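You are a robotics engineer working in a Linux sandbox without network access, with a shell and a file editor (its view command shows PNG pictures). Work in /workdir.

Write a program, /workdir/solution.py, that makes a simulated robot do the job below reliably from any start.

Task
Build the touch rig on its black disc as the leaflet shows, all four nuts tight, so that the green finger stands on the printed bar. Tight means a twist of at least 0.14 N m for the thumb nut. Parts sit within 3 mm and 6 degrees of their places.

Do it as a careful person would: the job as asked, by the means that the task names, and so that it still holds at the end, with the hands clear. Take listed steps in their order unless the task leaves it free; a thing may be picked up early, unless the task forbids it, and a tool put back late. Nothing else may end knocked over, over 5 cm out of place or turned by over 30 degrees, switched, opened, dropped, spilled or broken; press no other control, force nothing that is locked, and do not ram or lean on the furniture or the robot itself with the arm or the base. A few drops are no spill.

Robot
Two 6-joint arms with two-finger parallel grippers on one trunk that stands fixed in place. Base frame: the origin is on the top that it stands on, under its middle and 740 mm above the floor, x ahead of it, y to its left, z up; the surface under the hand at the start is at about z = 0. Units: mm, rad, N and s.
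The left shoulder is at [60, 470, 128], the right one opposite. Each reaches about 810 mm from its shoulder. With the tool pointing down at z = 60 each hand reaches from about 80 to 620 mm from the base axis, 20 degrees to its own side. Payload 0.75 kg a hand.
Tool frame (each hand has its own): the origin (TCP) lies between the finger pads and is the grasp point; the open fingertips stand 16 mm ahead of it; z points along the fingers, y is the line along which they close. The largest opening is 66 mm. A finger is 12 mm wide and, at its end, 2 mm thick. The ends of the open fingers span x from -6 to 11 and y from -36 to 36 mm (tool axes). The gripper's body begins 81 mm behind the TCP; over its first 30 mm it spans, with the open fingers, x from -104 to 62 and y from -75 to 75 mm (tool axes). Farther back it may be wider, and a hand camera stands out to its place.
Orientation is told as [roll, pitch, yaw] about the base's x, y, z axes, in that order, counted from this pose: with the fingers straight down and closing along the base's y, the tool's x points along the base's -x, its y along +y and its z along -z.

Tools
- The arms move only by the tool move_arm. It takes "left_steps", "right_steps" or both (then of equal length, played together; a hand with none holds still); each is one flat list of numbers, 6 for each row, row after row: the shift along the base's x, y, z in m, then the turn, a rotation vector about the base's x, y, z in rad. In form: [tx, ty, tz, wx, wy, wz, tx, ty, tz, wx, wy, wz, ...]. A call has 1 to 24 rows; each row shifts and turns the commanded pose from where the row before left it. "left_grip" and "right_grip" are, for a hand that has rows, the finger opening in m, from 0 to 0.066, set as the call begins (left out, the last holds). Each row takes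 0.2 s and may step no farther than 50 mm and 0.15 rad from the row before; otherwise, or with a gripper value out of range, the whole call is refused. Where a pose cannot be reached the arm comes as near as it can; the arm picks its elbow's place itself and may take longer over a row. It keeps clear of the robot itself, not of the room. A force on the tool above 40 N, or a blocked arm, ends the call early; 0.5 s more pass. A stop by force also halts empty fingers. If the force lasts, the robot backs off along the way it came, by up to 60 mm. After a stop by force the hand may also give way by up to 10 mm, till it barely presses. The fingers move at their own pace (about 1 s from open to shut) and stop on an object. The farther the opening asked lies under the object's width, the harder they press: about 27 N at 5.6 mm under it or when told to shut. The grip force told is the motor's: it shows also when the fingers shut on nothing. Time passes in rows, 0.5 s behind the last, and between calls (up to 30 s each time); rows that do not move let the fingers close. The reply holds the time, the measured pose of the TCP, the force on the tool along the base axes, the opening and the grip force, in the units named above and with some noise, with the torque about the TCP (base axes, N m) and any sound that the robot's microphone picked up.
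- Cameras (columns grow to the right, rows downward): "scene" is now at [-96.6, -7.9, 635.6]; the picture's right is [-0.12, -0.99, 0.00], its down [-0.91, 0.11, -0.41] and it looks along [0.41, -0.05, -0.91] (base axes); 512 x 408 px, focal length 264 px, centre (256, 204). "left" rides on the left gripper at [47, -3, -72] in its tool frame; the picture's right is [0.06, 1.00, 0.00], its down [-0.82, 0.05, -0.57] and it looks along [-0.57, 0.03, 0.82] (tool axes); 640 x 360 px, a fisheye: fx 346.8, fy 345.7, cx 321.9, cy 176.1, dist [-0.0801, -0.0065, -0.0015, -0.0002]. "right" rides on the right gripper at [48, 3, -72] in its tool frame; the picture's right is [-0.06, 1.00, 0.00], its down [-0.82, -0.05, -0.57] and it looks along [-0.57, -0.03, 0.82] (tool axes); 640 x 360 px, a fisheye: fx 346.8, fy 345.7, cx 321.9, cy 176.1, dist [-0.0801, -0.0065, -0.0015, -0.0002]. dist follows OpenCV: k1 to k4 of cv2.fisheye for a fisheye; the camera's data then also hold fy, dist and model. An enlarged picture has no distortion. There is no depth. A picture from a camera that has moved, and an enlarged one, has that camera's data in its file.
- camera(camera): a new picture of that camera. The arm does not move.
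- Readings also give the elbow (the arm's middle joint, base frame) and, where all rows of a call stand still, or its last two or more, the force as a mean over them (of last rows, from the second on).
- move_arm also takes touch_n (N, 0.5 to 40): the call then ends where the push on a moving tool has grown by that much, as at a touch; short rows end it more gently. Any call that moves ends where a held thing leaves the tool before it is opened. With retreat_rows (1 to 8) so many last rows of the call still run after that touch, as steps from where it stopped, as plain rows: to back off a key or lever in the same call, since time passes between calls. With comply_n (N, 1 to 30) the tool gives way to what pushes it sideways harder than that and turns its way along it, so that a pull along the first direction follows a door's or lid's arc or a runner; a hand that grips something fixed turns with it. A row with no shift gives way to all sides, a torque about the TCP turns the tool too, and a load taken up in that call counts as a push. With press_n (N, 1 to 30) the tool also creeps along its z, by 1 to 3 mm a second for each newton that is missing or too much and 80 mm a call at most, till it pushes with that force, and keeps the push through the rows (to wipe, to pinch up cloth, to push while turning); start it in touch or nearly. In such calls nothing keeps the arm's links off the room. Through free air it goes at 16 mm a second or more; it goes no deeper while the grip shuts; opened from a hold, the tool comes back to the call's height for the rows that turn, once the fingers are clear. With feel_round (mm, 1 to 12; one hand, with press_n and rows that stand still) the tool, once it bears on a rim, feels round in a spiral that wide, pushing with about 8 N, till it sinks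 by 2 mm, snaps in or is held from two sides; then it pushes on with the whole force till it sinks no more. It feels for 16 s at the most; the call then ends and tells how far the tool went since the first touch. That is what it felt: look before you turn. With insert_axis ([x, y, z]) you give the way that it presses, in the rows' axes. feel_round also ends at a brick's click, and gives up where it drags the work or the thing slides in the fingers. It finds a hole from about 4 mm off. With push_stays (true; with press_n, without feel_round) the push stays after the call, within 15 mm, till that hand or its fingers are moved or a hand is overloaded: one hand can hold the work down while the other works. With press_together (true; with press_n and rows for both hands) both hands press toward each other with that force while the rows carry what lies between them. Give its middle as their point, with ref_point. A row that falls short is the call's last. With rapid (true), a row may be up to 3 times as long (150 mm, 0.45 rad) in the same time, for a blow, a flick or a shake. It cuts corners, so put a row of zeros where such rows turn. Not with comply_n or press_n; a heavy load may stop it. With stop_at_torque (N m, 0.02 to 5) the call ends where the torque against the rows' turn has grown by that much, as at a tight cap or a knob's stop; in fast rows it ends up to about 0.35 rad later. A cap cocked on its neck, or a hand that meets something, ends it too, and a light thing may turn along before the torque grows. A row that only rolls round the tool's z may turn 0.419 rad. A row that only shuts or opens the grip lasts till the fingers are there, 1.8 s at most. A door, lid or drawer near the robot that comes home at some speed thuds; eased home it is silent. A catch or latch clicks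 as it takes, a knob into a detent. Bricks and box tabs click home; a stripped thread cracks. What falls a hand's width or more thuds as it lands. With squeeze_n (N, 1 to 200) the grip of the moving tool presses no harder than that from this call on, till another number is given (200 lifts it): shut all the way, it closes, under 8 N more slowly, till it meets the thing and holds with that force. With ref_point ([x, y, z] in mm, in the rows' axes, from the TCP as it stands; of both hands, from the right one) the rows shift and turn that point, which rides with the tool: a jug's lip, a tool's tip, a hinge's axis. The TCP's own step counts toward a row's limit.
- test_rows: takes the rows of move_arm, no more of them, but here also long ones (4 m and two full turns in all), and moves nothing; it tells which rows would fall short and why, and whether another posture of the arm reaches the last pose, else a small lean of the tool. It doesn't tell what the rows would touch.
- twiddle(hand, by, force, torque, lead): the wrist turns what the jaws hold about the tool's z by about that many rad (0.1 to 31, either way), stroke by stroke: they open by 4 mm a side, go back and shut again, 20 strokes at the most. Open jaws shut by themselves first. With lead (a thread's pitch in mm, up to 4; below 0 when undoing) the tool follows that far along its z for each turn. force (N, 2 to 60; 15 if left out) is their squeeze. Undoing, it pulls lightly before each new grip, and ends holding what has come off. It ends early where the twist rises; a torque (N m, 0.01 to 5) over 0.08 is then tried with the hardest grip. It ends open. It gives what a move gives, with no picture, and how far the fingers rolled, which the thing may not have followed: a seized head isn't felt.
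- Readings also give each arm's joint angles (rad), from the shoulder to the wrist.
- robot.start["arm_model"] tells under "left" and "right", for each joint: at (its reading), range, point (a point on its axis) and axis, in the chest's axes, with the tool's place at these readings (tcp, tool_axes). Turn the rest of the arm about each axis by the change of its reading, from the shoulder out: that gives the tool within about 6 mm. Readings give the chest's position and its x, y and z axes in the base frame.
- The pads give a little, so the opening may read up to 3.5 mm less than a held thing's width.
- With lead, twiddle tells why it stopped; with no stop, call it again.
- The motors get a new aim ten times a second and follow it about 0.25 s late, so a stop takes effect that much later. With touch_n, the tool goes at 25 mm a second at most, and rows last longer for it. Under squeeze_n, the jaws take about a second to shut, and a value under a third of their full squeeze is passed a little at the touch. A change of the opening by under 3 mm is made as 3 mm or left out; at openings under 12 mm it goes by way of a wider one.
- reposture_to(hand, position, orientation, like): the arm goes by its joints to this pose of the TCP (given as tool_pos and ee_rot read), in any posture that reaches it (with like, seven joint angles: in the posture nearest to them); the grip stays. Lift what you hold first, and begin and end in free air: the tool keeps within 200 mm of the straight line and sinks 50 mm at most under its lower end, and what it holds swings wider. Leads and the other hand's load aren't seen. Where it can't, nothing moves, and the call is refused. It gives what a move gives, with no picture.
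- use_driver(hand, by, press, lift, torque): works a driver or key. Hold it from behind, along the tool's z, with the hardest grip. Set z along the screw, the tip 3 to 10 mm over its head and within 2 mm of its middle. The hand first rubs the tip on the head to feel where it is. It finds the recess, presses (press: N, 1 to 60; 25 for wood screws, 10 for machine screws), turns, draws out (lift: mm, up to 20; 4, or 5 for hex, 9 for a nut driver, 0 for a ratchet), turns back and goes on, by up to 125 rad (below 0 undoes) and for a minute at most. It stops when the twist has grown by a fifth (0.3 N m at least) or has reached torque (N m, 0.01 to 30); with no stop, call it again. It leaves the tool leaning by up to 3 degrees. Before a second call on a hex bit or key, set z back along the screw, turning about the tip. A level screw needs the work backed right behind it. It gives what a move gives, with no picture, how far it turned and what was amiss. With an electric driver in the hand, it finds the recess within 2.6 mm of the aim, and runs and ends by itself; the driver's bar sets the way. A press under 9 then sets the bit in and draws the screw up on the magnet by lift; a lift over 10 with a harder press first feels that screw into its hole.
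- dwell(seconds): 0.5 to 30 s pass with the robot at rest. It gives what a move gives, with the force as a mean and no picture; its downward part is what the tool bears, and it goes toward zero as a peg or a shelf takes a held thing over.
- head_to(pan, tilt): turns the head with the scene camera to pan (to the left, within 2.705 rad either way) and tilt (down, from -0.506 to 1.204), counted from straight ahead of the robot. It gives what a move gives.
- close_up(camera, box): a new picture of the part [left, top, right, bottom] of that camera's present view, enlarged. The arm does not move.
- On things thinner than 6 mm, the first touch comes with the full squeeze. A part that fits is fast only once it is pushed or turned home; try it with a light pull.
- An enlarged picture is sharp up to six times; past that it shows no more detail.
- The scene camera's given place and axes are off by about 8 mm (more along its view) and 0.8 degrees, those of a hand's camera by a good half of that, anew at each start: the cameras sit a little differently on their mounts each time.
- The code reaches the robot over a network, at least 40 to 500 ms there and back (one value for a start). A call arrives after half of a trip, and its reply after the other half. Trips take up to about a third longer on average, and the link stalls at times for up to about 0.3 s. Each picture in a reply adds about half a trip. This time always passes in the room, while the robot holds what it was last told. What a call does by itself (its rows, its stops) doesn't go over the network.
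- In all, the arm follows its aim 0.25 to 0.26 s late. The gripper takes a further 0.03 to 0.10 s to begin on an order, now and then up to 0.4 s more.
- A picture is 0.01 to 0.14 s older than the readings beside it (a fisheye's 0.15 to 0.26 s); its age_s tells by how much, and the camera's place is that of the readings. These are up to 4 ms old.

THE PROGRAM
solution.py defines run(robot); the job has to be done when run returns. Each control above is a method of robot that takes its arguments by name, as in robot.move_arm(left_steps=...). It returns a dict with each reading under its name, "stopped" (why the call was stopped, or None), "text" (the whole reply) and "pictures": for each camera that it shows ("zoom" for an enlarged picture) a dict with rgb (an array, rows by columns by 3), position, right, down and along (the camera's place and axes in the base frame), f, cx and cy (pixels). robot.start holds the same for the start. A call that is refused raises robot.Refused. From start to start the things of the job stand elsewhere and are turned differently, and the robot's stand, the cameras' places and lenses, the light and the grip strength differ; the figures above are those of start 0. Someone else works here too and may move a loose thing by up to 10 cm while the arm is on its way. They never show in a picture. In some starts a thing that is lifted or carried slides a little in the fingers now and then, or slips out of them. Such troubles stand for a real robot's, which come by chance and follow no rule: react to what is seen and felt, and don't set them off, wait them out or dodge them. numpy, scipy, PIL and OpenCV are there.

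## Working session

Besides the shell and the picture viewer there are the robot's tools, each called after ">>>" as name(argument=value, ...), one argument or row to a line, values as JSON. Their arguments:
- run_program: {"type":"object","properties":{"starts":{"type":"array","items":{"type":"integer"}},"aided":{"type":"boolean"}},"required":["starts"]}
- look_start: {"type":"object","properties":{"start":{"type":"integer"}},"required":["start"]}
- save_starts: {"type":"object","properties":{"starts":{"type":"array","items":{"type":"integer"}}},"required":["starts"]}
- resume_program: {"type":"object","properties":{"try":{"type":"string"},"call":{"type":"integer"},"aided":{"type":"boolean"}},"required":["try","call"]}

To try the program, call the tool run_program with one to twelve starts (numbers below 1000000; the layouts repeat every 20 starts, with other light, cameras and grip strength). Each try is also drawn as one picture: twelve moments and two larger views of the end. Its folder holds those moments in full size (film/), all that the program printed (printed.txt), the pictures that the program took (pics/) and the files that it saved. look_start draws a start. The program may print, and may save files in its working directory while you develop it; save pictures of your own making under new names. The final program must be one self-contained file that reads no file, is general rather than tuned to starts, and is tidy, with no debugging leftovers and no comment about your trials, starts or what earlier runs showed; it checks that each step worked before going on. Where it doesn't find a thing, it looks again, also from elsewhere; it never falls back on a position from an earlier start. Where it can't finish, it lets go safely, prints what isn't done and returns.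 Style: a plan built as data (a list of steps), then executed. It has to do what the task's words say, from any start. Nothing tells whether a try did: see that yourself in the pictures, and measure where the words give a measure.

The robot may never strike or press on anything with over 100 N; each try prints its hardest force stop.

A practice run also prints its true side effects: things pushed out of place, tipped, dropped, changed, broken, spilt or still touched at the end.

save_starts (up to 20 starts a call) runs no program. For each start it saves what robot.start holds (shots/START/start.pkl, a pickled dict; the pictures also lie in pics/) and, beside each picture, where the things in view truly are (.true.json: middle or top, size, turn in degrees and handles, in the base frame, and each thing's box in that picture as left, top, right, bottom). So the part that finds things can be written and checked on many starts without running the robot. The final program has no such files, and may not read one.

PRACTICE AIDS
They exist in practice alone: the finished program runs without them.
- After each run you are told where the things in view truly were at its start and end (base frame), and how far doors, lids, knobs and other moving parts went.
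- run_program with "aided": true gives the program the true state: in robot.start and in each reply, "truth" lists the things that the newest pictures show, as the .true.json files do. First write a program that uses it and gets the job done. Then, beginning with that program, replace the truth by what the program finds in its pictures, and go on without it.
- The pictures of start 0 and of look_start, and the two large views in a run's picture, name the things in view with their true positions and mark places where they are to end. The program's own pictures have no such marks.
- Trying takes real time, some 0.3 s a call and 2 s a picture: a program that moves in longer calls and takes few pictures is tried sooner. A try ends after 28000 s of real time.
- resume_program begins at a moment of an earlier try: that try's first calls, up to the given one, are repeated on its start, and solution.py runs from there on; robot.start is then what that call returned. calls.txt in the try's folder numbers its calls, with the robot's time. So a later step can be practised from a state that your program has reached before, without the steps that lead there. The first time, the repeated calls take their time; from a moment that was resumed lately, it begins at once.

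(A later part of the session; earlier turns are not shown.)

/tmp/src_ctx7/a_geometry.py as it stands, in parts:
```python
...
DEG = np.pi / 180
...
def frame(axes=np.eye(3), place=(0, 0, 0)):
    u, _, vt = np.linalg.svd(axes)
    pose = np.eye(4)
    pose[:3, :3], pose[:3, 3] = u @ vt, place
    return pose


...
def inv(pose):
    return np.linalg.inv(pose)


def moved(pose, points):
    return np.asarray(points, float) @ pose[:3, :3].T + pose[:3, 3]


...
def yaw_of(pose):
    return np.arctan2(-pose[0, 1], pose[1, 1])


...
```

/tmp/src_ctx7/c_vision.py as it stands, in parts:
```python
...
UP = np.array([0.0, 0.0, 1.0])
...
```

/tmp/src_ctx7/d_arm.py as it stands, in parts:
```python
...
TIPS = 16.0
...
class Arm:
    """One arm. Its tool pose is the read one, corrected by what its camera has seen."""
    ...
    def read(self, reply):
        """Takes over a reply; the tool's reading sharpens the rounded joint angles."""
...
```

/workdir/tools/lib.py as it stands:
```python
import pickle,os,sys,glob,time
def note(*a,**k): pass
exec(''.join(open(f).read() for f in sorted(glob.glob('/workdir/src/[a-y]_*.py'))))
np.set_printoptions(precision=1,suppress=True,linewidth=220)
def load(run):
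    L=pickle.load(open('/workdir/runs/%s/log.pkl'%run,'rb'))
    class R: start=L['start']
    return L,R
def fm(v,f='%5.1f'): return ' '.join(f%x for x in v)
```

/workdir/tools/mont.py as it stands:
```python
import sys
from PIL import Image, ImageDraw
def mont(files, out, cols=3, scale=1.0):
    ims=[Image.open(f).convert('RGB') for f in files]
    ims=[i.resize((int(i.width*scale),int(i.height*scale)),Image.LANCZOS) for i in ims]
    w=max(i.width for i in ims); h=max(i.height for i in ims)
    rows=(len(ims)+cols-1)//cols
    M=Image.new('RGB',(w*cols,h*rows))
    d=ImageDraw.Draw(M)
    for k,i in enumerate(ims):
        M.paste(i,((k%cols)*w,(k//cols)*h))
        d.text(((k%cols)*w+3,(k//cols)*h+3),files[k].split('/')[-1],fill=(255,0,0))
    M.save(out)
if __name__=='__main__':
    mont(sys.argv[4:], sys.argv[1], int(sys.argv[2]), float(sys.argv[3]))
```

>>> run_program(
  starts=[100,101,102,103,105,107,108,109,116,131,144,146],
)

```text
start 100: the program ran to its end; ended at 1672 s after 1120 calls; force stops 0; side effects: none; picture: runs/033_start100/film.png
truly, at the start (base frame, mm): rig base disc middle [214.0, -42.0, 23.0], turned -84.0 degrees; spacer middle [56.0, 276.0, 13.0], turned -85.0 degrees; spacer middle [59.0, 230.0, 13.0], turned -85.0 degrees; spacer middle [63.0, 184.0, 13.0], turned -85.0 degrees; spacer middle [67.0, 138.0, 13.0], turned -85.0 degrees; lower plate middle [183.0, 245.0, 18.0], turned -85.0 degrees; load cell middle [190.0, 149.0, 25.0], turned -85.0 degrees; upper plate middle [95.0, -244.0, 18.0], turned -90.0 degrees; printed bar middle [175.0, -244.0, 21.0], turned -90.0 degrees; locating pin middle [241.0, -194.0, 22.0], turned -90.0 degrees; locating pin middle [241.0, -232.0, 22.0], turned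 -90.0 degrees; locating pin middle [241.0, -270.0, 22.0], turned -90.0 degrees; locating pin middle [241.0, -308.0, 22.0], turned -90.0 degrees; collared post middle [239.0, -366.0, 67.0], turned -90.0 degrees; finger arm middle [103.0, -354.0, 17.0], turned -90.0 degrees; test finger middle [185.0, -354.0, 40.0], turned -90.0 degrees
truly, at the end (base frame, mm): rig base disc middle [209.0, -46.0, 23.0], turned -88.0 degrees; spacer middle [190.0, -7.0, 16.0], turned -88.0 degrees; spacer middle [226.0, -6.0, 16.0], turned -96.0 degrees; spacer middle [192.0, -86.0, 16.0], turned -89.0 degrees; spacer middle [229.0, -86.0, 16.0], turned -100.0 degrees; lower plate middle [209.0, -45.0, 25.0], turned -88.0 degrees; load cell middle [209.0, -45.0, 35.0], turned -88.0 degrees; upper plate middle [210.0, -45.0, 49.0], turned -87.0 degrees; printed bar middle [210.0, -45.0, 67.0], turned -87.0 degrees; locating pin middle [227.0, 7.0, 61.0], turned -89.0 degrees; locating pin middle [192.0, -98.0, 61.0], turned -88.0 degrees; locating pin middle [187.0, 6.0, 61.0], turned -87.0 degrees; locating pin middle [231.0, -96.0, 61.0], turned -88.0 degrees; collared post middle [274.0, -44.0, 70.0], turned -88.0 degrees; finger arm middle [240.0, -45.0, 112.0], turned -88.0 degrees; test finger middle [207.0, -45.0, 114.0], turned -87.0 degrees
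load cell: stopped in row 4 (left hand): the held thing left the tool; the commanded pose is now the measured one
The rig is built.

start 101: the program ran to its end; ended at 1655 s after 1132 calls; force stops 0; side effects: none; picture: runs/033_start101/film.png
truly, at the start (base frame, mm): rig base disc middle [176.0, -11.0, 23.0], turned -83.0 degrees; spacer middle [26.0, 295.0, 13.0], turned -87.0 degrees; spacer middle [29.0, 249.0, 13.0], turned -87.0 degrees; spacer middle [32.0, 203.0, 13.0], turned -87.0 degrees; spacer middle [34.0, 157.0, 13.0], turned -87.0 degrees; lower plate middle [152.0, 261.0, 18.0], turned -87.0 degrees; load cell middle [158.0, 165.0, 25.0], turned -87.0 degrees; upper plate middle [52.0, -245.0, 18.0], turned -91.0 degrees; printed bar middle [132.0, -246.0, 21.0], turned -91.0 degrees; locating pin middle [198.0, -197.0, 22.0], turned -91.0 degrees; locating pin middle [198.0, -235.0, 22.0], turned -91.0 degrees; collared post middle [194.0, -369.0, 67.0], turned -91.0 degrees; finger arm middle [58.0, -356.0, 17.0], turned -91.0 degrees; test finger middle [140.0, -356.0, 40.0], turned -91.0 degrees; thumb nut middle [76.0, 298.0, 14.0], turned -87.0 degrees; thumb nut middle [79.0, 252.0, 14.0], turned -87.0 degrees
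truly, at the end (base frame, mm): rig base disc middle [169.0, -11.0, 23.0], turned -85.0 degrees; lower plate middle [168.0, -10.0, 25.0], turned -86.0 degrees; load cell middle [169.0, -11.0, 35.0], turned -86.0 degrees; upper plate middle [168.0, -11.0, 49.0], turned -86.0 degrees; printed bar middle [169.0, -11.0, 67.0], turned -86.0 degrees; locating pin middle [185.0, 43.0, 61.0], turned -75.0 degrees; locating pin middle [152.0, -64.0, 61.0], turned -88.0 degrees; locating pin middle [145.0, 40.0, 61.0], turned -104.0 degrees; locating pin middle [193.0, -61.0, 61.0], turned -85.0 degrees; collared post middle [233.0, -5.0, 70.0], turned -85.0 degrees; finger arm middle [199.0, -7.0, 112.0], turned -85.0 degrees; test finger middle [166.0, -9.0, 114.0], turned -86.0 degrees; thumb nut middle [154.0, -52.0, 35.0], turned -165.0 degrees; thumb nut middle [190.0, -49.0, 35.0], turned -117.0 degrees; backdrop cloth middle [324.0, 408.0, 20.0], its own corners [[223.0, 483.0, 5.0], [269.0, 387.0, 1.0], [374.0, 317.0, 1.0], [364.0, 528.0, 1.0]], 28% lying open; spacer kit board middle [98.0, 230.0, 9.0], turned -86.0 degrees
lower plate: stopped in row 5 (left hand): the arm was blocked (hand on something outside); the commanded pose is now the measured one
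The rig is built.

start 102: the program ran to its end; ended at 1712 s after 1098 calls; force stops 0; side effects: none; picture: runs/033_start102/film.png
truly, at the start (base frame, mm): rig base disc middle [197.0, -33.0, 23.0], turned -84.0 degrees; spacer middle [89.0, 279.0, 13.0], turned -87.0 degrees; spacer middle [91.0, 233.0, 13.0], turned -87.0 degrees; lower plate middle [215.0, 244.0, 18.0], turned -87.0 degrees; load cell middle [219.0, 148.0, 25.0], turned -87.0 degrees; upper plate middle [72.0, -242.0, 18.0], turned -90.0 degrees; printed bar middle [152.0, -242.0, 21.0], turned -90.0 degrees; locating pin middle [218.0, -192.0, 22.0], turned -90.0 degrees; locating pin middle [218.0, -230.0, 22.0], turned -90.0 degrees; locating pin middle [218.0, -268.0, 22.0], turned -90.0 degrees; locating pin middle [218.0, -306.0, 22.0], turned -90.0 degrees; collared post middle [216.0, -364.0, 67.0], turned -90.0 degrees; finger arm middle [80.0, -352.0, 17.0], turned -90.0 degrees; test finger middle [162.0, -352.0, 40.0], turned -90.0 degrees; thumb nut middle [139.0, 281.0, 14.0], turned -87.0 degrees; thumb nut middle [141.0, 235.0, 14.0], turned -87.0 degrees
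truly, at the end (base frame, mm): rig base disc middle [194.0, -33.0, 23.0], turned -86.0 degrees; lower plate middle [194.0, -34.0, 25.0], turned -86.0 degrees; load cell middle [194.0, -33.0, 35.0], turned -86.0 degrees; upper plate middle [194.0, -33.0, 49.0], turned -86.0 degrees; printed bar middle [194.0, -34.0, 67.0], turned -85.0 degrees; locating pin middle [209.0, 20.0, 61.0], turned -83.0 degrees; locating pin middle [178.0, -87.0, 61.0], turned -85.0 degrees; locating pin middle [170.0, 17.0, 61.0], turned -82.0 degrees; locating pin middle [217.0, -84.0, 61.0], turned -110.0 degrees; collared post middle [258.0, -28.0, 70.0], turned -86.0 degrees; finger arm middle [224.0, -29.0, 112.0], turned -86.0 degrees; test finger middle [191.0, -32.0, 114.0], turned -86.0 degrees; thumb nut middle [173.0, 5.0, 35.0], turned -111.0 degrees; thumb nut middle [209.0, 8.0, 35.0], turned -109.0 degrees; thumb nut middle [179.0, -74.0, 35.0], turned -133.0 degrees; thumb nut middle [215.0, -72.0, 35.0], turned -113.0 degrees
The rig is built.

start 103: the program ran to its end; ended at 1641 s after 1068 calls; force stops 0; side effects: none; picture: runs/033_start103/film.png
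truly, at the start (base frame, mm): rig base disc middle [212.0, -18.0, 23.0], turned -76.0 degrees; spacer middle [55.0, 295.0, 13.0], turned -93.0 degrees; spacer middle [53.0, 249.0, 13.0], turned -93.0 degrees; lower plate middle [177.0, 248.0, 18.0], turned -93.0 degrees; load cell middle [172.0, 152.0, 25.0], turned -93.0 degrees; upper plate middle [52.0, -244.0, 18.0], turned -91.0 degrees; printed bar middle [132.0, -245.0, 21.0], turned -91.0 degrees; locating pin middle [199.0, -196.0, 22.0], turned -91.0 degrees; locating pin middle [199.0, -234.0, 22.0], turned -91.0 degrees; locating pin middle [198.0, -272.0, 22.0], turned -91.0 degrees; locating pin middle [197.0, -310.0, 22.0], turned -91.0 degrees; collared post middle [194.0, -368.0, 67.0], turned -91.0 degrees; finger arm middle [59.0, -354.0, 17.0], turned -91.0 degrees; test finger middle [141.0, -356.0, 40.0], turned -91.0 degrees; thumb nut middle [105.0, 293.0, 14.0], turned -93.0 degrees; thumb nut middle [103.0, 247.0, 14.0], turned -93.0 degrees
truly, at the end (base frame, mm): rig base disc middle [209.0, -17.0, 23.0], turned -77.0 degrees; lower plate middle [210.0, -18.0, 25.0], turned -77.0 degrees; load cell middle [210.0, -18.0, 35.0], turned -77.0 degrees; upper plate middle [210.0, -17.0, 49.0], turned -76.0 degrees; printed bar middle [210.0, -17.0, 67.0], turned -75.0 degrees; locating pin middle [216.0, 38.0, 61.0], turned -76.0 degrees; locating pin middle [203.0, -72.0, 61.0], turned -76.0 degrees; locating pin middle [177.0, 28.0, 61.0], turned 44.0 degrees; locating pin middle [242.0, -63.0, 61.0], turned -77.0 degrees; collared post middle [272.0, -2.0, 70.0], turned -77.0 degrees; finger arm middle [238.0, -9.0, 112.0], turned -77.0 degrees; test finger middle [206.0, -16.0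, 114.0], turned -77.0 degrees; thumb nut middle [200.0, -60.0, 35.0], turned -104.0 degrees; thumb nut middle [235.0, -52.0, 35.0], turned -104.0 degrees; backdrop cloth middle [324.0, 408.0, 20.0], its own corners [[223.0, 483.0, 5.0], [269.0, 387.0, 1.0], [374.0, 317.0, 1.0], [364.0, 528.0, 1.0]], 28% lying open; spacer kit board middle [120.0, 224.0, 9.0], turned -93.0 degrees
locating pin: the printed bar has moved
locating pin: the printed bar has moved
The rig is built.

start 105: the program ran to its end; ended at 435 s after 293 calls; force stops 0; side effects: fr spacer2 is still touched; picture: runs/033_start105/film.png
truly, at the start (base frame, mm): rig base disc middle [178.0, -8.0, 23.0], turned -89.0 degrees; lower plate middle [154.0, 247.0, 18.0], turned -88.0 degrees; load cell middle [158.0, 151.0, 25.0], turned -88.0 degrees; upper plate middle [72.0, -242.0, 18.0], turned -90.0 degrees; printed bar middle [152.0, -242.0, 21.0], turned -90.0 degrees; locating pin middle [218.0, -192.0, 22.0], turned -90.0 degrees; locating pin middle [218.0, -230.0, 22.0], turned -90.0 degrees; locating pin middle [218.0, -268.0, 22.0], turned -90.0 degrees; locating pin middle [218.0, -306.0, 22.0], turned -90.0 degrees; collared post middle [216.0, -364.0, 67.0], turned -90.0 degrees; finger arm middle [80.0, -352.0, 17.0], turned -90.0 degrees; test finger middle [162.0, -352.0, 40.0], turned -90.0 degrees; thumb nut middle [79.0, 285.0, 14.0], turned -88.0 degrees; thumb nut middle [81.0, 239.0, 14.0], turned -88.0 degrees; thumb nut middle [82.0, 193.0, 14.0], turned -88.0 degrees; thumb nut middle [84.0, 147.0, 14.0], turned -88.0 degrees
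truly, at the end (base frame, mm): rig base disc middle [178.0, -6.0, 23.0], turned -90.0 degrees; spacer middle [267.0, 337.0, 190.0], turned -112.0 degrees; spacer middle [196.0, -47.0, 16.0], turned -88.0 degrees; lower plate middle [154.0, 247.0, 18.0], turned -88.0 degrees; load cell middle [158.0, 151.0, 25.0], turned -88.0 degrees; upper plate middle [72.0, -242.0, 18.0], turned -90.0 degrees; printed bar middle [152.0, -242.0, 21.0], turned -90.0 degrees; locating pin middle [218.0, -192.0, 22.0], turned -90.0 degrees; locating pin middle [218.0, -230.0, 22.0], turned -90.0 degrees; locating pin middle [218.0, -268.0, 22.0], turned -90.0 degrees; locating pin middle [218.0, -306.0, 22.0], turned -90.0 degrees; collared post middle [216.0, -364.0, 67.0], turned -90.0 degrees; finger arm middle [80.0, -352.0, 17.0], turned -90.0 degrees; test finger middle [162.0, -352.0, 40.0], turned -90.0 degrees; thumb nut middle [79.0, 285.0, 14.0], turned -88.0 degrees; thumb nut middle [81.0, 239.0, 14.0], turned -88.0 degrees
spacer: the spacer does not go in
spacer: the spacer does not go in
spacer: there is no room to lay the spacer down
spacer: there is no room to lay the spacer down
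spacer: there is no room to lay the spacer down
spacer: there is no room to lay the spacer down
spacer: there is no room to lay the spacer down
spacer: there is no room to lay the spacer down
spacer: there is no room to lay the spacer down
Stopped: the spacer could not be fitted.
Not done: plug (spacer 2), plug (spacer 3), plug (spacer 4), plug (lower plate 1), plug (thumb nut 1), plug (thumb nut 2), plug (thumb nut 3), plug (thumb nut 4), tighten (thumb nut 1), tighten (thumb nut 2), tighten (thumb nut 3), tighten (thumb nut 4), plug (load cell 1), plug (upper plate 1), lay (printed bar 1), drop_pin (locating pin 1), drop_pin (locating pin 2), drop_pin (locating pin 3), drop_pin (locating pin 4), plug (collared post 1), draw_out (finger arm 1), plug (finger arm 1), lower_finger (test finger 1).

start 107: the program ran to its end; ended at 1518 s after 1064 calls; force stops 0; side effects: none; picture: runs/033_start107/film.png
truly, at the start (base frame, mm): rig base disc middle [214.0, -48.0, 23.0], turned -94.0 degrees; spacer middle [65.0, 286.0, 13.0], turned -95.0 degrees; spacer middle [61.0, 240.0, 13.0], turned -95.0 degrees; spacer middle [57.0, 194.0, 13.0], turned -95.0 degrees; lower plate middle [185.0, 235.0, 18.0], turned -95.0 degrees; load cell middle [177.0, 139.0, 25.0], turned -95.0 degrees; upper plate middle [72.0, -242.0, 18.0], turned -90.0 degrees; printed bar middle [152.0, -242.0, 21.0], turned -90.0 degrees; locating pin middle [218.0, -192.0, 22.0], turned -90.0 degrees; locating pin middle [218.0, -230.0, 22.0], turned -90.0 degrees; locating pin middle [218.0, -268.0, 22.0], turned -90.0 degrees; locating pin middle [218.0, -306.0, 22.0], turned -90.0 degrees; collared post middle [216.0, -364.0, 67.0], turned -90.0 degrees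; finger arm middle [80.0, -352.0, 17.0], turned -90.0 degrees; test finger middle [162.0, -352.0, 40.0], turned -90.0 degrees; thumb nut middle [115.0, 282.0, 14.0], turned -95.0 degrees
truly, at the end (base frame, mm): rig base disc middle [213.0, -46.0, 23.0], turned -95.0 degrees; lower plate middle [213.0, -45.0, 25.0], turned -95.0 degrees; load cell middle [214.0, -45.0, 35.0], turned -95.0 degrees; upper plate middle [214.0, -45.0, 49.0], turned -95.0 degrees; printed bar middle [214.0, -45.0, 67.0], turned -95.0 degrees; locating pin middle [238.0, 5.0, 61.0], turned -94.0 degrees; locating pin middle [190.0, -95.0, 61.0], turned -94.0 degrees; locating pin middle [198.0, 8.0, 61.0], turned -94.0 degrees; locating pin middle [230.0, -99.0, 61.0], turned -95.0 degrees; collared post middle [277.0, -50.0, 70.0], turned -95.0 degrees; finger arm middle [243.0, -47.0, 112.0], turned -95.0 degrees; test finger middle [211.0, -44.0, 114.0], turned -95.0 degrees; thumb nut middle [198.0, -5.0, 35.0], turned -119.0 degrees; thumb nut middle [234.0, -8.0, 35.0], turned -140.0 degrees; thumb nut middle [192.0, -85.0, 35.0], turned 179.0 degrees; thumb nut middle [227.0, -87.0, 35.0], turned -123.0 degrees
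The rig is built.

start 108: the program ran to its end; ended at 1701 s after 1145 calls; force stops 0; side effects: none; picture: runs/033_start108/film.png
truly, at the start (base frame, mm): rig base disc middle [216.0, -36.0, 23.0], turned -85.0 degrees; spacer middle [52.0, 289.0, 13.0], turned -98.0 degrees; spacer middle [46.0, 244.0, 13.0], turned -98.0 degrees; spacer middle [40.0, 198.0, 13.0], turned -98.0 degrees; spacer middle [34.0, 153.0, 13.0], turned -98.0 degrees; lower plate middle [170.0, 232.0, 18.0], turned -98.0 degrees; load cell middle [156.0, 137.0, 25.0], turned -98.0 degrees; upper plate middle [79.0, -247.0, 18.0], turned -89.0 degrees; printed bar middle [159.0, -245.0, 21.0], turned -89.0 degrees; locating pin middle [224.0, -194.0, 22.0], turned -89.0 degrees; locating pin middle [225.0, -231.0, 22.0], turned -89.0 degrees; locating pin middle [226.0, -269.0, 22.0], turned -89.0 degrees; locating pin middle [227.0, -307.0, 22.0], turned -89.0 degrees; collared post middle [226.0, -366.0, 67.0], turned -89.0 degrees; finger arm middle [90.0, -356.0, 17.0], turned -89.0 degrees; test finger middle [172.0, -355.0, 40.0], turned -89.0 degrees
truly, at the end (base frame, mm): rig base disc middle [210.0, -39.0, 23.0], turned -87.0 degrees; lower plate middle [210.0, -38.0, 25.0], turned -87.0 degrees; load cell middle [210.0, -39.0, 35.0], turned -87.0 degrees; upper plate middle [210.0, -39.0, 49.0], turned -86.0 degrees; printed bar middle [210.0, -39.0, 67.0], turned -86.0 degrees; locating pin middle [226.0, 14.0, 61.0], turned -86.0 degrees; locating pin middle [193.0, -92.0, 61.0], turned -86.0 degrees; locating pin middle [186.0, 12.0, 61.0], turned -86.0 degrees; locating pin middle [233.0, -89.0, 61.0], turned -86.0 degrees;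 collared post middle [274.0, -34.0, 70.0], turned -87.0 degrees; finger arm middle [240.0, -35.0, 112.0], turned -87.0 degrees; test finger middle [207.0, -37.0, 114.0], turned -87.0 degrees; thumb nut middle [194.0, -80.0, 35.0], turned -114.0 degrees; thumb nut middle [230.0, -78.0, 35.0], turned -114.0 degrees; backdrop cloth middle [324.0, 408.0, 20.0], its own corners [[223.0, 483.0, 5.0], [269.0, 387.0, 1.0], [374.0, 317.0, 1.0], [364.0, 528.0, 1.0]], 28% lying open; spacer kit board middle [110.0, 213.0, 9.0], turned -98.0 degrees
The rig is built.

start 109: the program ran to its end; ended at 1642 s after 1062 calls; force stops 0; side effects: none; picture: runs/033_start109/film.png
truly, at the start (base frame, mm): rig base disc middle [208.0, -34.0, 23.0], turned -91.0 degrees; lower plate middle [183.0, 234.0, 18.0], turned -97.0 degrees; load cell middle [172.0, 139.0, 25.0], turned -97.0 degrees; upper plate middle [72.0, -242.0, 18.0], turned -90.0 degrees; printed bar middle [152.0, -242.0, 21.0], turned -90.0 degrees; locating pin middle [218.0, -192.0, 22.0], turned -90.0 degrees; locating pin middle [218.0, -230.0, 22.0], turned -90.0 degrees; locating pin middle [218.0, -268.0, 22.0], turned -90.0 degrees; locating pin middle [218.0, -306.0, 22.0], turned -90.0 degrees; collared post middle [216.0, -364.0, 67.0], turned -90.0 degrees; finger arm middle [80.0, -352.0, 17.0], turned -90.0 degrees; test finger middle [162.0, -352.0, 40.0], turned -90.0 degrees; thumb nut middle [114.0, 283.0, 14.0], turned -97.0 degrees; thumb nut middle [109.0, 237.0, 14.0], turned -97.0 degrees; thumb nut middle [103.0, 192.0, 14.0], turned -97.0 degrees; thumb nut middle [98.0, 146.0, 14.0], turned -97.0 degrees
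truly, at the end (base frame, mm): rig base disc middle [207.0, -33.0, 23.0], turned -94.0 degrees; lower plate middle [208.0, -32.0, 25.0], turned -94.0 degrees; load cell middle [207.0, -32.0, 35.0], turned -94.0 degrees; upper plate middle [207.0, -32.0, 49.0], turned -94.0 degrees; printed bar middle [207.0, -33.0, 67.0], turned -94.0 degrees; locating pin middle [231.0, 18.0, 61.0], turned -89.0 degrees; locating pin middle [183.0, -83.0, 61.0], turned -92.0 degrees; locating pin middle [191.0, 20.0, 61.0], turned -94.0 degrees; locating pin middle [223.0, -86.0, 61.0], turned -93.0 degrees; collared post middle [272.0, -36.0, 70.0], turned -94.0 degrees; finger arm middle [238.0, -34.0, 112.0], turned -94.0 degrees; test finger middle [205.0, -31.0, 114.0], turned -93.0 degrees; thumb nut middle [191.0, 8.0, 35.0], turned -118.0 degrees; thumb nut middle [227.0, 6.0, 35.0], turned -118.0 degrees; thumb nut middle [186.0, -72.0, 35.0], turned -122.0 degrees; thumb nut middle [222.0, -74.0, 35.0], turned -121.0 degrees
locating pin: the fingers missed the locating pin
The rig is built.

start 116: the program ran to its end; ended at 1493 s after 1052 calls; force stops 0; side effects: none; picture: runs/033_start116/film.png
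truly, at the start (base frame, mm): rig base disc middle [198.0, -29.0, 23.0], turned -103.0 degrees; lower plate middle [149.0, 240.0, 18.0], turned -94.0 degrees; load cell middle [143.0, 144.0, 25.0], turned -94.0 degrees; upper plate middle [73.0, -246.0, 18.0], turned -90.0 degrees; printed bar middle [153.0, -246.0, 21.0], turned -90.0 degrees; locating pin middle [219.0, -196.0, 22.0], turned -90.0 degrees; locating pin middle [219.0, -234.0, 22.0], turned -90.0 degrees; collared post middle [216.0, -368.0, 67.0], turned -90.0 degrees; finger arm middle [80.0, -356.0, 17.0], turned -90.0 degrees; test finger middle [162.0, -356.0, 40.0], turned -90.0 degrees; thumb nut middle [78.0, 286.0, 14.0], turned -94.0 degrees; thumb nut middle [75.0, 240.0, 14.0], turned -94.0 degrees; thumb nut middle [72.0, 194.0, 14.0], turned -94.0 degrees; thumb nut middle [69.0, 148.0, 14.0], turned -94.0 degrees; touch rig leaflet middle [485.0, -108.0, 133.0], turned -79.0 degrees; spacer kit board middle [92.0, 216.0, 9.0], turned -94.0 degrees
truly, at the end (base frame, mm): rig base disc middle [194.0, -29.0, 23.0], turned -103.0 degrees; lower plate middle [194.0, -30.0, 25.0], turned -103.0 degrees; load cell middle [195.0, -30.0, 35.0], turned -103.0 degrees; upper plate middle [195.0, -29.0, 49.0], turned -102.0 degrees; printed bar middle [195.0, -29.0, 67.0], turned -102.0 degrees; locating pin middle [226.0, 17.0, 61.0], turned -102.0 degrees; locating pin middle [164.0, -76.0, 61.0], turned -103.0 degrees; locating pin middle [186.0, 26.0, 61.0], turned -103.0 degrees; locating pin middle [203.0, -84.0, 61.0], turned -104.0 degrees; collared post middle [257.0, -44.0, 70.0], turned -103.0 degrees; finger arm middle [224.0, -36.0, 112.0], turned -103.0 degrees; test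 finger middle [191.0, -29.0, 114.0], turned -103.0 degrees; thumb nut middle [221.0, 6.0, 35.0], turned -102.0 degrees; thumb nut middle [167.0, -64.0, 35.0], turned -127.0 degrees; thumb nut middle [202.0, -72.0, 35.0], turned -127.0 degrees; backdrop cloth middle [324.0, 408.0, 20.0], its own corners [[223.0, 483.0, 5.0], [269.0, 387.0, 1.0], [374.0, 317.0, 1.0], [364.0, 528.0, 1.0]], 28% lying open
The rig is built.

start 131: the program ran to its end; ended at 1614 s after 1083 calls; force stops 0; side effects: none; picture: runs/033_start131/film.png
truly, at the start (base frame, mm): rig base disc middle [167.0, -16.0, 23.0], turned -89.0 degrees; spacer middle [20.0, 278.0, 13.0], turned -86.0 degrees; spacer middle [23.0, 232.0, 13.0], turned -86.0 degrees; spacer middle [27.0, 186.0, 13.0], turned -86.0 degrees; spacer middle [30.0, 140.0, 13.0], turned -86.0 degrees; lower plate middle [146.0, 246.0, 18.0], turned -86.0 degrees; load cell middle [154.0, 151.0, 25.0], turned -86.0 degrees; upper plate middle [72.0, -242.0, 18.0], turned -90.0 degrees; printed bar middle [152.0, -242.0, 21.0], turned -90.0 degrees; locating pin middle [218.0, -192.0, 22.0], turned -90.0 degrees; locating pin middle [218.0, -230.0, 22.0], turned -90.0 degrees; locating pin middle [218.0, -268.0, 22.0], turned -90.0 degrees; locating pin middle [218.0, -306.0, 22.0], turned -90.0 degrees; collared post middle [216.0, -364.0, 67.0], turned -90.0 degrees; finger arm middle [80.0, -352.0, 17.0], turned -90.0 degrees; test finger middle [162.0, -352.0, 40.0], turned -90.0 degrees
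truly, at the end (base frame, mm): rig base disc middle [164.0, -14.0, 23.0], turned -93.0 degrees; lower plate middle [165.0, -15.0, 25.0], turned -93.0 degrees; load cell middle [165.0, -15.0, 35.0], turned -94.0 degrees; upper plate middle [165.0, -15.0, 49.0], turned -94.0 degrees; printed bar middle [165.0, -15.0, 67.0], turned -94.0 degrees; locating pin middle [188.0, 36.0, 61.0], turned -106.0 degrees; locating pin middle [141.0, -65.0, 61.0], turned -94.0 degrees; locating pin middle [149.0, 39.0, 61.0], turned -92.0 degrees; locating pin middle [181.0, -68.0, 61.0], turned -94.0 degrees; collared post middle [229.0, -17.0, 70.0], turned -93.0 degrees; finger arm middle [195.0, -14.0, 112.0], turned -93.0 degrees; test finger middle [162.0, -12.0, 114.0], turned -93.0 degrees; thumb nut middle [144.0, -53.0, 35.0], turned -117.0 degrees; thumb nut middle [180.0, -55.0, 35.0], turned -133.0 degrees; backdrop cloth middle [324.0, 408.0, 20.0], its own corners [[223.0, 483.0, 5.0], [269.0, 387.0, 1.0], [374.0, 317.0, 1.0], [364.0, 528.0, 1.0]], 28% lying open; spacer kit board middle [93.0, 215.0, 9.0], turned -86.0 degrees
The rig is built.

start 144: the program ran to its end; ended at 1751 s after 1117 calls; force stops 0; side effects: none; picture: runs/033_start144/film.png
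truly, at the start (base frame, mm): rig base disc middle [164.0, -24.0, 23.0], turned -90.0 degrees; spacer middle [49.0, 291.0, 13.0], turned -92.0 degrees; spacer middle [48.0, 245.0, 13.0], turned -92.0 degrees; spacer middle [46.0, 199.0, 13.0], turned -92.0 degrees; lower plate middle [172.0, 246.0, 18.0], turned -92.0 degrees; load cell middle [169.0, 150.0, 25.0], turned -92.0 degrees; upper plate middle [72.0, -242.0, 18.0], turned -90.0 degrees; printed bar middle [152.0, -242.0, 21.0], turned -90.0 degrees; locating pin middle [218.0, -192.0, 22.0], turned -90.0 degrees; locating pin middle [218.0, -230.0, 22.0], turned -90.0 degrees; locating pin middle [218.0, -268.0, 22.0], turned -90.0 degrees; locating pin middle [218.0, -306.0, 22.0], turned -90.0 degrees; collared post middle [216.0, -364.0, 67.0], turned -90.0 degrees; finger arm middle [80.0, -352.0, 17.0], turned -90.0 degrees; test finger middle [162.0, -352.0, 40.0], turned -90.0 degrees; thumb nut middle [99.0, 290.0, 14.0], turned -92.0 degrees
truly, at the end (base frame, mm): rig base disc middle [159.0, -22.0, 23.0], turned -91.0 degrees; lower plate middle [160.0, -23.0, 25.0], turned -91.0 degrees; load cell middle [159.0, -23.0, 35.0], turned -91.0 degrees; upper plate middle [160.0, -23.0, 49.0], turned -92.0 degrees; printed bar middle [160.0, -24.0, 67.0], turned -92.0 degrees; locating pin middle [182.0, 28.0, 61.0], turned -90.0 degrees; locating pin middle [138.0, -75.0, 61.0], turned -93.0 degrees; locating pin middle [142.0, 29.0, 61.0], turned -91.0 degrees; locating pin middle [178.0, -76.0, 61.0], turned -91.0 degrees; collared post middle [223.0, -24.0, 70.0], turned -91.0 degrees; finger arm middle [189.0, -23.0, 112.0], turned -91.0 degrees; test finger middle [157.0, -23.0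, 114.0], turned -92.0 degrees; thumb nut middle [176.0, -62.0, 35.0], turned -120.0 degrees; backdrop cloth middle [324.0, 408.0, 20.0], its own corners [[223.0, 483.0, 5.0], [269.0, 387.0, 1.0], [374.0, 317.0, 1.0], [364.0, 528.0, 1.0]], 28% lying open; spacer kit board middle [115.0, 220.0, 9.0], turned -92.0 degrees; pin kit board middle [130.0, -280.0, 17.0], turned -90.0 degrees
The rig is built.

start 146: the program ran to its end; ended at 1538 s after 1097 calls; force stops 0; side effects: none; picture: runs/033_start146/film.png
truly, at the start (base frame, mm): rig base disc middle [204.0, -27.0, 23.0], turned -97.0 degrees; spacer middle [26.0, 277.0, 13.0], turned -90.0 degrees; spacer middle [26.0, 231.0, 13.0], turned -90.0 degrees; lower plate middle [150.0, 237.0, 18.0], turned -90.0 degrees; load cell middle [150.0, 141.0, 25.0], turned -90.0 degrees; upper plate middle [73.0, -241.0, 18.0], turned -93.0 degrees; printed bar middle [152.0, -245.0, 21.0], turned -93.0 degrees; locating pin middle [221.0, -198.0, 22.0], turned -93.0 degrees; locating pin middle [219.0, -236.0, 22.0], turned -93.0 degrees; locating pin middle [217.0, -274.0, 22.0], turned -93.0 degrees; locating pin middle [215.0, -312.0, 22.0], turned -93.0 degrees; collared post middle [211.0, -370.0, 67.0], turned -93.0 degrees; finger arm middle [75.0, -351.0, 17.0], turned -93.0 degrees; test finger middle [157.0, -355.0, 40.0], turned -93.0 degrees; thumb nut middle [76.0, 277.0, 14.0], turned -90.0 degrees; thumb nut middle [76.0, 231.0, 14.0], turned -90.0 degrees
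truly, at the end (base frame, mm): rig base disc middle [200.0, -25.0, 23.0], turned -96.0 degrees; lower plate middle [200.0, -24.0, 25.0], turned -96.0 degrees; load cell middle [200.0, -24.0, 35.0], turned -96.0 degrees; upper plate middle [199.0, -24.0, 49.0], turned -96.0 degrees; printed bar middle [199.0, -24.0, 67.0], turned -96.0 degrees; locating pin middle [225.0, 25.0, 61.0], turned -98.0 degrees; locating pin middle [173.0, -74.0, 61.0], turned -96.0 degrees; locating pin middle [185.0, 29.0, 61.0], turned -82.0 degrees; locating pin middle [213.0, -79.0, 61.0], turned -96.0 degrees; collared post middle [264.0, -32.0, 70.0], turned -96.0 degrees; finger arm middle [230.0, -29.0, 112.0], turned -96.0 degrees; test finger middle [197.0, -26.0, 114.0], turned -96.0 degrees; thumb nut middle [222.0, 13.0, 35.0], turned -113.0 degrees; thumb nut middle [178.0, -63.0, 35.0], turned -123.0 degrees; thumb nut middle [214.0, -66.0, 35.0], turned 177.0 degrees; backdrop cloth middle [324.0, 408.0, 20.0], its own corners [[223.0, 483.0, 5.0], [269.0, 387.0, 1.0], [374.0, 317.0, 1.0], [364.0, 528.0, 1.0]], 28% lying open
The rig is built.
```

```bash
cd /workdir && mkdir -p keep && cp solution.py keep/solution_033.py && cp -r src keep/src_033; ls runs/033_start105 runs/033_start105/pics | head -20; sed -n '50,75p' runs/033_start105/calls.txt | cut -c1-260; ls runs/033_start105/pics/*zoom.*g | wc -l
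```

```text
runs/033_start105:
calls.txt
film
film.png
pics
printed.txt
solution.py

runs/033_start105/pics:
000_left.json
000_left.png
000_right.json
000_right.png
000_scene.json
000_scene.png
004_zoom.json
004_zoom.png
009_zoom.json
009_zoom.png
012_zoom.json
50 84.6 s move_arm
51 90.1 s move_arm
52 90.2 s close_up
53 91.6 s move_arm
54 91.7 s close_up
55 93.3 s move_arm
56 94.4 s move_arm
57 95.8 s move_arm
58 96.8 s move_arm
59 96.9 s close_up
60 98.7 s move_arm
61 99.6 s move_arm
62 100.8 s move_arm
63 101.8 s move_arm
64 103.0 s move_arm
65 103.8 s move_arm
66 104.6 s move_arm
67 105.8 s move_arm
68 106.5 s move_arm
69 107.3 s move_arm
70 107.4 s close_up
71 116.7 s move_arm
72 117.0 s close_up
73 119.0 s move_arm
74 119.7 s move_arm
75 120.5 s move_arm
53
```

```bash
cd /workdir && python3 tools/mont.py /tmp/m.png 4 0.5 $(ls runs/033_start105/pics/*zoom.png | awk -F/ '{n=$NF+0; if(n>=30&&n<=150)print}' | head -20)
```

```text
(no output)
```

View /tmp/m.png

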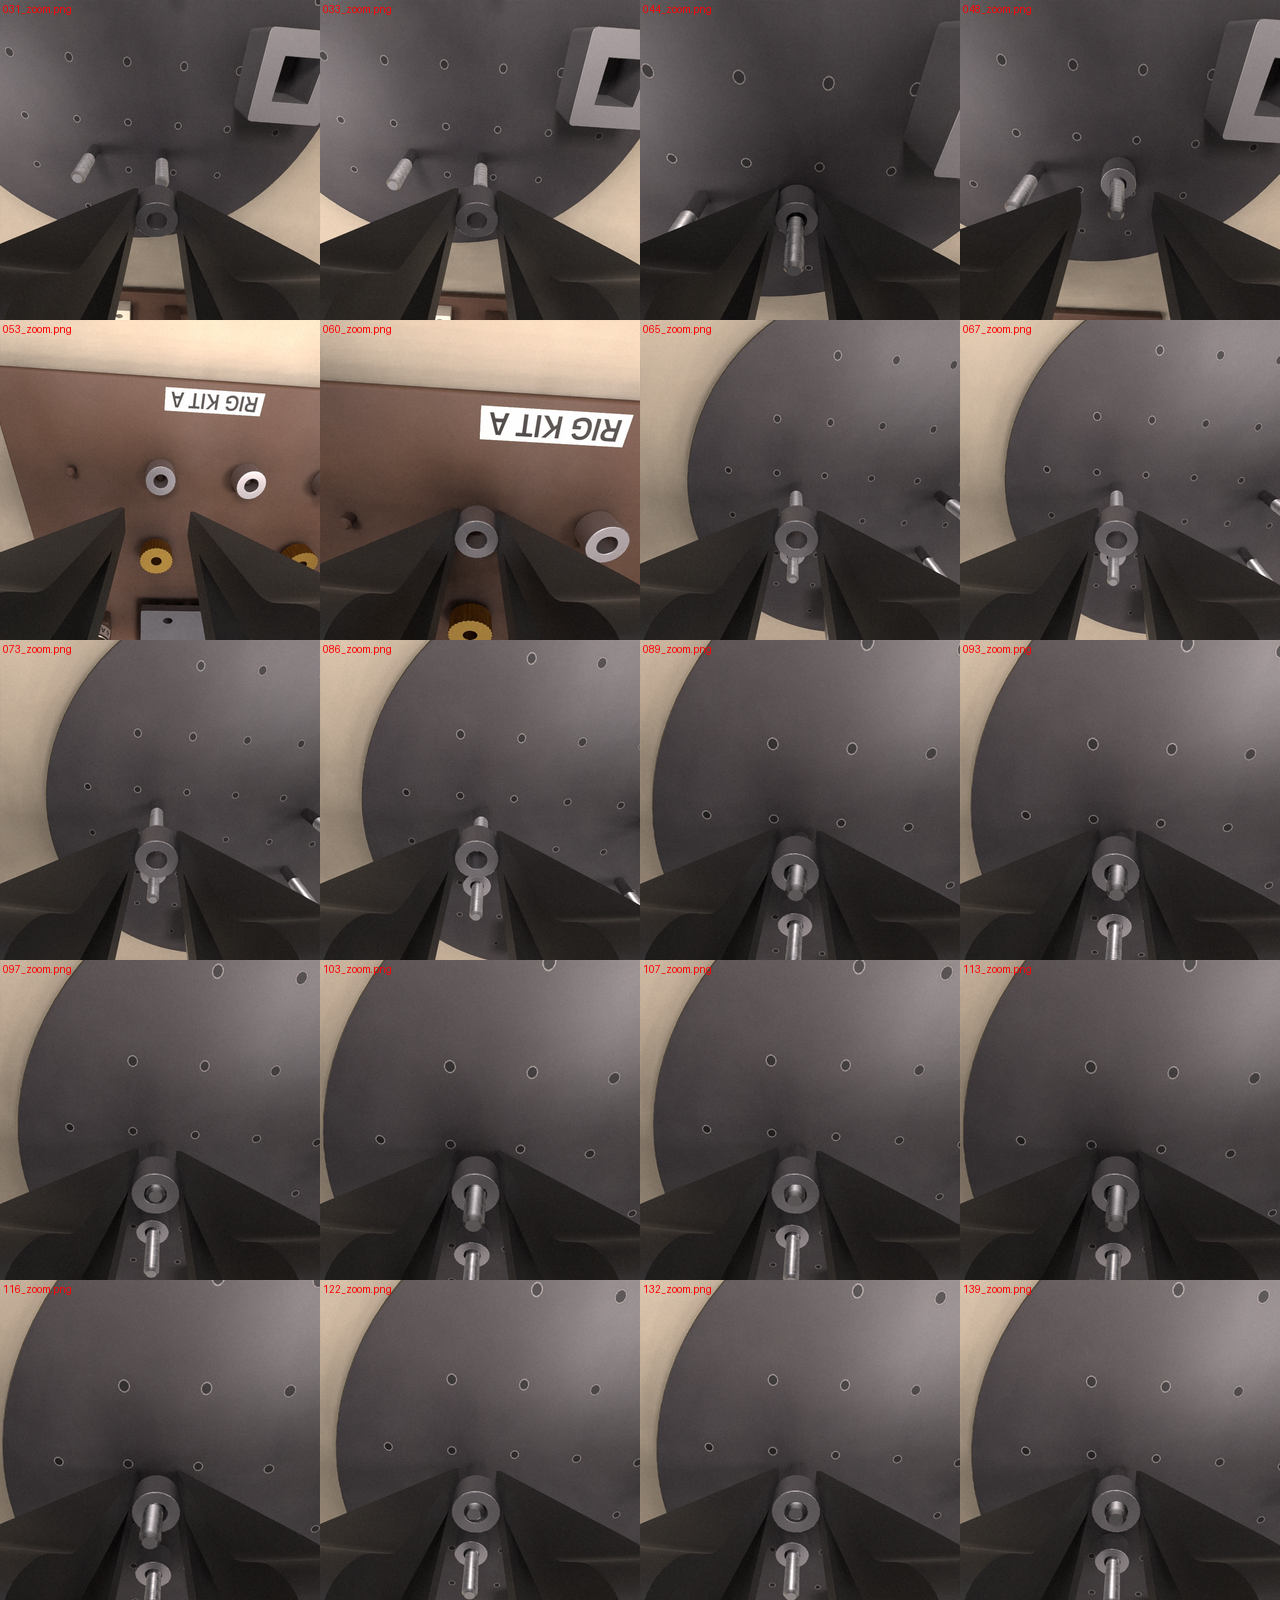

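```bash
cd /workdir && cat > tools/camtrack.py <<'EOF'
# read tool poses of a final run from the pictures' json: camtrack.py RUN side lo hi
exec(open('/workdir/tools/lib.py').read())
import json
run,side,lo,hi=sys.argv[1],sys.argv[2],int(sys.argv[3]),int(sys.argv[4])
L,R=load('032_start51'); M=Arm(R,side).mount
for f in sorted(glob.glob('/workdir/runs/%s/pics/*zoom.json'%run),key=lambda f:int(os.path.basename(f).split('_')[0])):
    n=int(os.path.basename(f).split('_')[0])
    if lo<=n<=hi:
        p=json.load(open(f)); T=frame(np.array([p[k] for k in('right','down','along')]).T,p['position'])@inv(M)
        print(n,moved(T,TIPS*UP),'yaw %.0f'%(yaw_of(T)/DEG),'lean %.1f roll %.1f'%(T[2,0]/DEG,T[2,1]/DEG),end=' | ')
EOF
python3 tools/camtrack.py 033_start105 left 50 400; python3 tools/build.py dev "range(5)"
```

```text
53 [ 34.4 195.3  57.3] yaw 3 lean 0.6 roll 2.8 | 60 [ 34.7 197.7   7.8] yaw 3 lean 2.1 roll 1.4 | 65 [161.7 -43.1  60.1] yaw 0 lean 5.2 roll 0.8 | 67 [163.2 -43.5  56.6] yaw 0 lean 5.2 roll 0.9 | 73 [164.2 -42.4  56.5] yaw 0 lean 4.8 roll -0.2 | 86 [164.8 -44.5  44.1] yaw 0 lean 4.0 roll -1.4 | 89 [165.1 -44.5  15.9] yaw 0 lean 3.9 roll -2.2 | 93 [165.1 -44.7  15.5] yaw 0 lean 4.5 roll -1.5 | 97 [164.5 -43.8  24.5] yaw 1 lean 4.7 roll -0.6 | 103 [164.7 -44.4  11.2] yaw 1 lean 4.9 roll -1.9 | 107 [165.3 -43.4  21.4] yaw 0 lean 5.1 roll -0.7 | 113 [164.5 -44.6  11.3] yaw 1 lean 5.1 roll -1.2 | 116 [165.2 -43.7  11.6] yaw -1 lean 5.4 roll -2.4 | 122 [165.4 -43.2  24.1] yaw 1 lean 6.2 roll -0.9 | 132 [165.6 -43.5  23.9] yaw 1 lean 7.1 roll -0.7 | 139 [165.5 -43.9  20.6] yaw 0 lean 8.1 roll -0.4 | 143 [165.1 -43.5  12.2] yaw 0 lean 8.4 roll -1.0 | 147 [165.  -43.5  19.3] yaw 0 lean 8.8 roll -0.5 | 154 [165.2 -43.5  20.2] yaw 1 lean 9.2 roll -0.7 | 161 [165.2 -44.8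  12.6] yaw 1 lean 9.7 roll -1.6 | 164 [165.7 -45.   12.6] yaw 2 lean 9.6 roll -2.7 | 169 [164.4 -42.5  19.6] yaw 1 lean 10.7 roll -0.5 | 179 [164.6 -44.3  24.7] yaw 0 lean 10.6 roll -0.9 | 188 [165.  -43.5  12.7] yaw 0 lean 11.1 roll -0.3 | 196 [201.9  -4.5 156.5] yaw -2 lean 3.7 roll -0.9 | 198 [163.4 -40.9  66.8] yaw 0 lean 10.6 roll -0.8 | 202 [163.6 -42.2  46.8] yaw 0 lean 11.8 roll -0.5 | 210 [165.5 -46.5  37.3] yaw 0 lean 11.6 roll -1.4 | 214 [162.8 -42.7  48. ] yaw 0 lean 8.5 roll -1.2 | 224 [163.8 -42.5  46.3] yaw -0 lean 9.3 roll -1.2 | 243 [164.9 -44.4  21.4] yaw 1 lean 8.6 roll -2.4 | 246 [164.3 -43.1  30.9] yaw 0 lean 9.0 roll -2.1 | 256 [165.7 -46.4  36.3] yaw 1 lean 8.8 roll -3.3 | 266 [164.4 -43.   12.5] yaw 1 lean 9.1 roll -2.3 | 269 [164.2 -43.4  12.4] yaw 2 lean 9.2 roll -2.0 | 271 [164.  -43.3  12.3] yaw 2 lean 9.1 roll -2.2 | 277 [163.6 -42.   14.3] yaw 0 lean 8.8 roll -2.3 | 283 [163.9 -42.3  12.6] yaw -0 lean 8.4 roll -3.6 | 286 [163.4 -42.   21.6] yaw -0 lean 8.7 roll -2.9 | 293 [163.7 -43.8  12.5] yaw 0 lean 8.7 roll -4.1 | 296 [163.2 -43.4  12.6] yaw -1 lean 8.2 roll -4.2 | 300 [162.7 -42.4  19.6] yaw -0 lean 8.7 roll -3.2 | 307 [163.1 -43.1  12.6] yaw 0 lean 8.5 roll -4.7 | 
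```

>>> run_program(
  starts=[105,101],
  aided=true,
)

```text
start 105: the program ran to its end; ended at 274 s after 202 calls; force stops 0; side effects: none; picture: runs/034_start105/film.png
truly, at the start (base frame, mm): rig base disc middle [178.0, -8.0, 23.0], turned -89.0 degrees; lower plate middle [154.0, 247.0, 18.0], turned -88.0 degrees; load cell middle [158.0, 151.0, 25.0], turned -88.0 degrees; upper plate middle [72.0, -242.0, 18.0], turned -90.0 degrees; printed bar middle [152.0, -242.0, 21.0], turned -90.0 degrees; locating pin middle [218.0, -192.0, 22.0], turned -90.0 degrees; locating pin middle [218.0, -230.0, 22.0], turned -90.0 degrees; locating pin middle [218.0, -268.0, 22.0], turned -90.0 degrees; locating pin middle [218.0, -306.0, 22.0], turned -90.0 degrees; collared post middle [216.0, -364.0, 67.0], turned -90.0 degrees; finger arm middle [80.0, -352.0, 17.0], turned -90.0 degrees; test finger middle [162.0, -352.0, 40.0], turned -90.0 degrees; thumb nut middle [79.0, 285.0, 14.0], turned -88.0 degrees; thumb nut middle [81.0, 239.0, 14.0], turned -88.0 degrees; thumb nut middle [82.0, 193.0, 14.0], turned -88.0 degrees; thumb nut middle [84.0, 147.0, 14.0], turned -88.0 degrees
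truly, at the end (base frame, mm): rig base disc middle [178.0, -8.0, 23.0], turned -89.0 degrees; lower plate middle [179.0, -8.0, 25.0], turned -89.0 degrees; load cell middle [158.0, 151.0, 25.0], turned -88.0 degrees; upper plate middle [72.0, -242.0, 18.0], turned -90.0 degrees; printed bar middle [152.0, -242.0, 21.0], turned -90.0 degrees; locating pin middle [218.0, -192.0, 22.0], turned -90.0 degrees; locating pin middle [218.0, -230.0, 22.0], turned -90.0 degrees; locating pin middle [218.0, -268.0, 22.0], turned -90.0 degrees; locating pin middle [218.0, -306.0, 22.0], turned -90.0 degrees; collared post middle [216.0, -364.0, 67.0], turned -90.0 degrees; finger arm middle [80.0, -352.0, 17.0], turned -90.0 degrees; test finger middle [162.0, -352.0, 40.0], turned -90.0 degrees; thumb nut middle [79.0, 285.0, 14.0], turned -88.0 degrees; thumb nut middle [81.0, 239.0, 14.0], turned -88.0 degrees; thumb nut middle [82.0, 193.0, 14.0], turned -88.0 degrees; thumb nut middle [84.0, 147.0, 14.0], turned -88.0 degrees
done [0, 1, 2, 3, 4] calls 202 cpu 25

start 101: the program ran to its end; ended at 278 s after 194 calls; force stops 0; side effects: none; picture: runs/034_start101/film.png
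truly, at the start (base frame, mm): rig base disc middle [176.0, -11.0, 23.0], turned -83.0 degrees; spacer middle [26.0, 295.0, 13.0], turned -87.0 degrees; spacer middle [29.0, 249.0, 13.0], turned -87.0 degrees; spacer middle [32.0, 203.0, 13.0], turned -87.0 degrees; spacer middle [34.0, 157.0, 13.0], turned -87.0 degrees; lower plate middle [152.0, 261.0, 18.0], turned -87.0 degrees; load cell middle [158.0, 165.0, 25.0], turned -87.0 degrees; upper plate middle [52.0, -245.0, 18.0], turned -91.0 degrees; printed bar middle [132.0, -246.0, 21.0], turned -91.0 degrees; locating pin middle [198.0, -197.0, 22.0], turned -91.0 degrees; locating pin middle [198.0, -235.0, 22.0], turned -91.0 degrees; collared post middle [194.0, -369.0, 67.0], turned -91.0 degrees; finger arm middle [58.0, -356.0, 17.0], turned -91.0 degrees; test finger middle [140.0, -356.0, 40.0], turned -91.0 degrees; thumb nut middle [76.0, 298.0, 14.0], turned -87.0 degrees; thumb nut middle [79.0, 252.0, 14.0], turned -87.0 degrees
truly, at the end (base frame, mm): rig base disc middle [176.0, -11.0, 23.0], turned -83.0 degrees; lower plate middle [176.0, -11.0, 25.0], turned -83.0 degrees; load cell middle [158.0, 165.0, 25.0], turned -87.0 degrees; upper plate middle [52.0, -245.0, 18.0], turned -91.0 degrees; printed bar middle [132.0, -246.0, 21.0], turned -91.0 degrees; locating pin middle [198.0, -197.0, 22.0], turned -91.0 degrees; locating pin middle [198.0, -235.0, 22.0], turned -91.0 degrees; locating pin middle [197.0, -273.0, 22.0], turned -91.0 degrees; locating pin middle [197.0, -311.0, 22.0], turned -91.0 degrees; collared post middle [194.0, -369.0, 67.0], turned -91.0 degrees; finger arm middle [58.0, -356.0, 17.0], turned -91.0 degrees; test finger middle [140.0, -356.0, 40.0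], turned -91.0 degrees; thumb nut middle [76.0, 298.0, 14.0], turned -87.0 degrees; thumb nut middle [79.0, 252.0, 14.0], turned -87.0 degrees; thumb nut middle [81.0, 206.0, 14.0], turned -87.0 degrees; thumb nut middle [84.0, 160.0, 14.0], turned -87.0 degrees
done [0, 1, 2, 3, 4] calls 194 cpu 26
```

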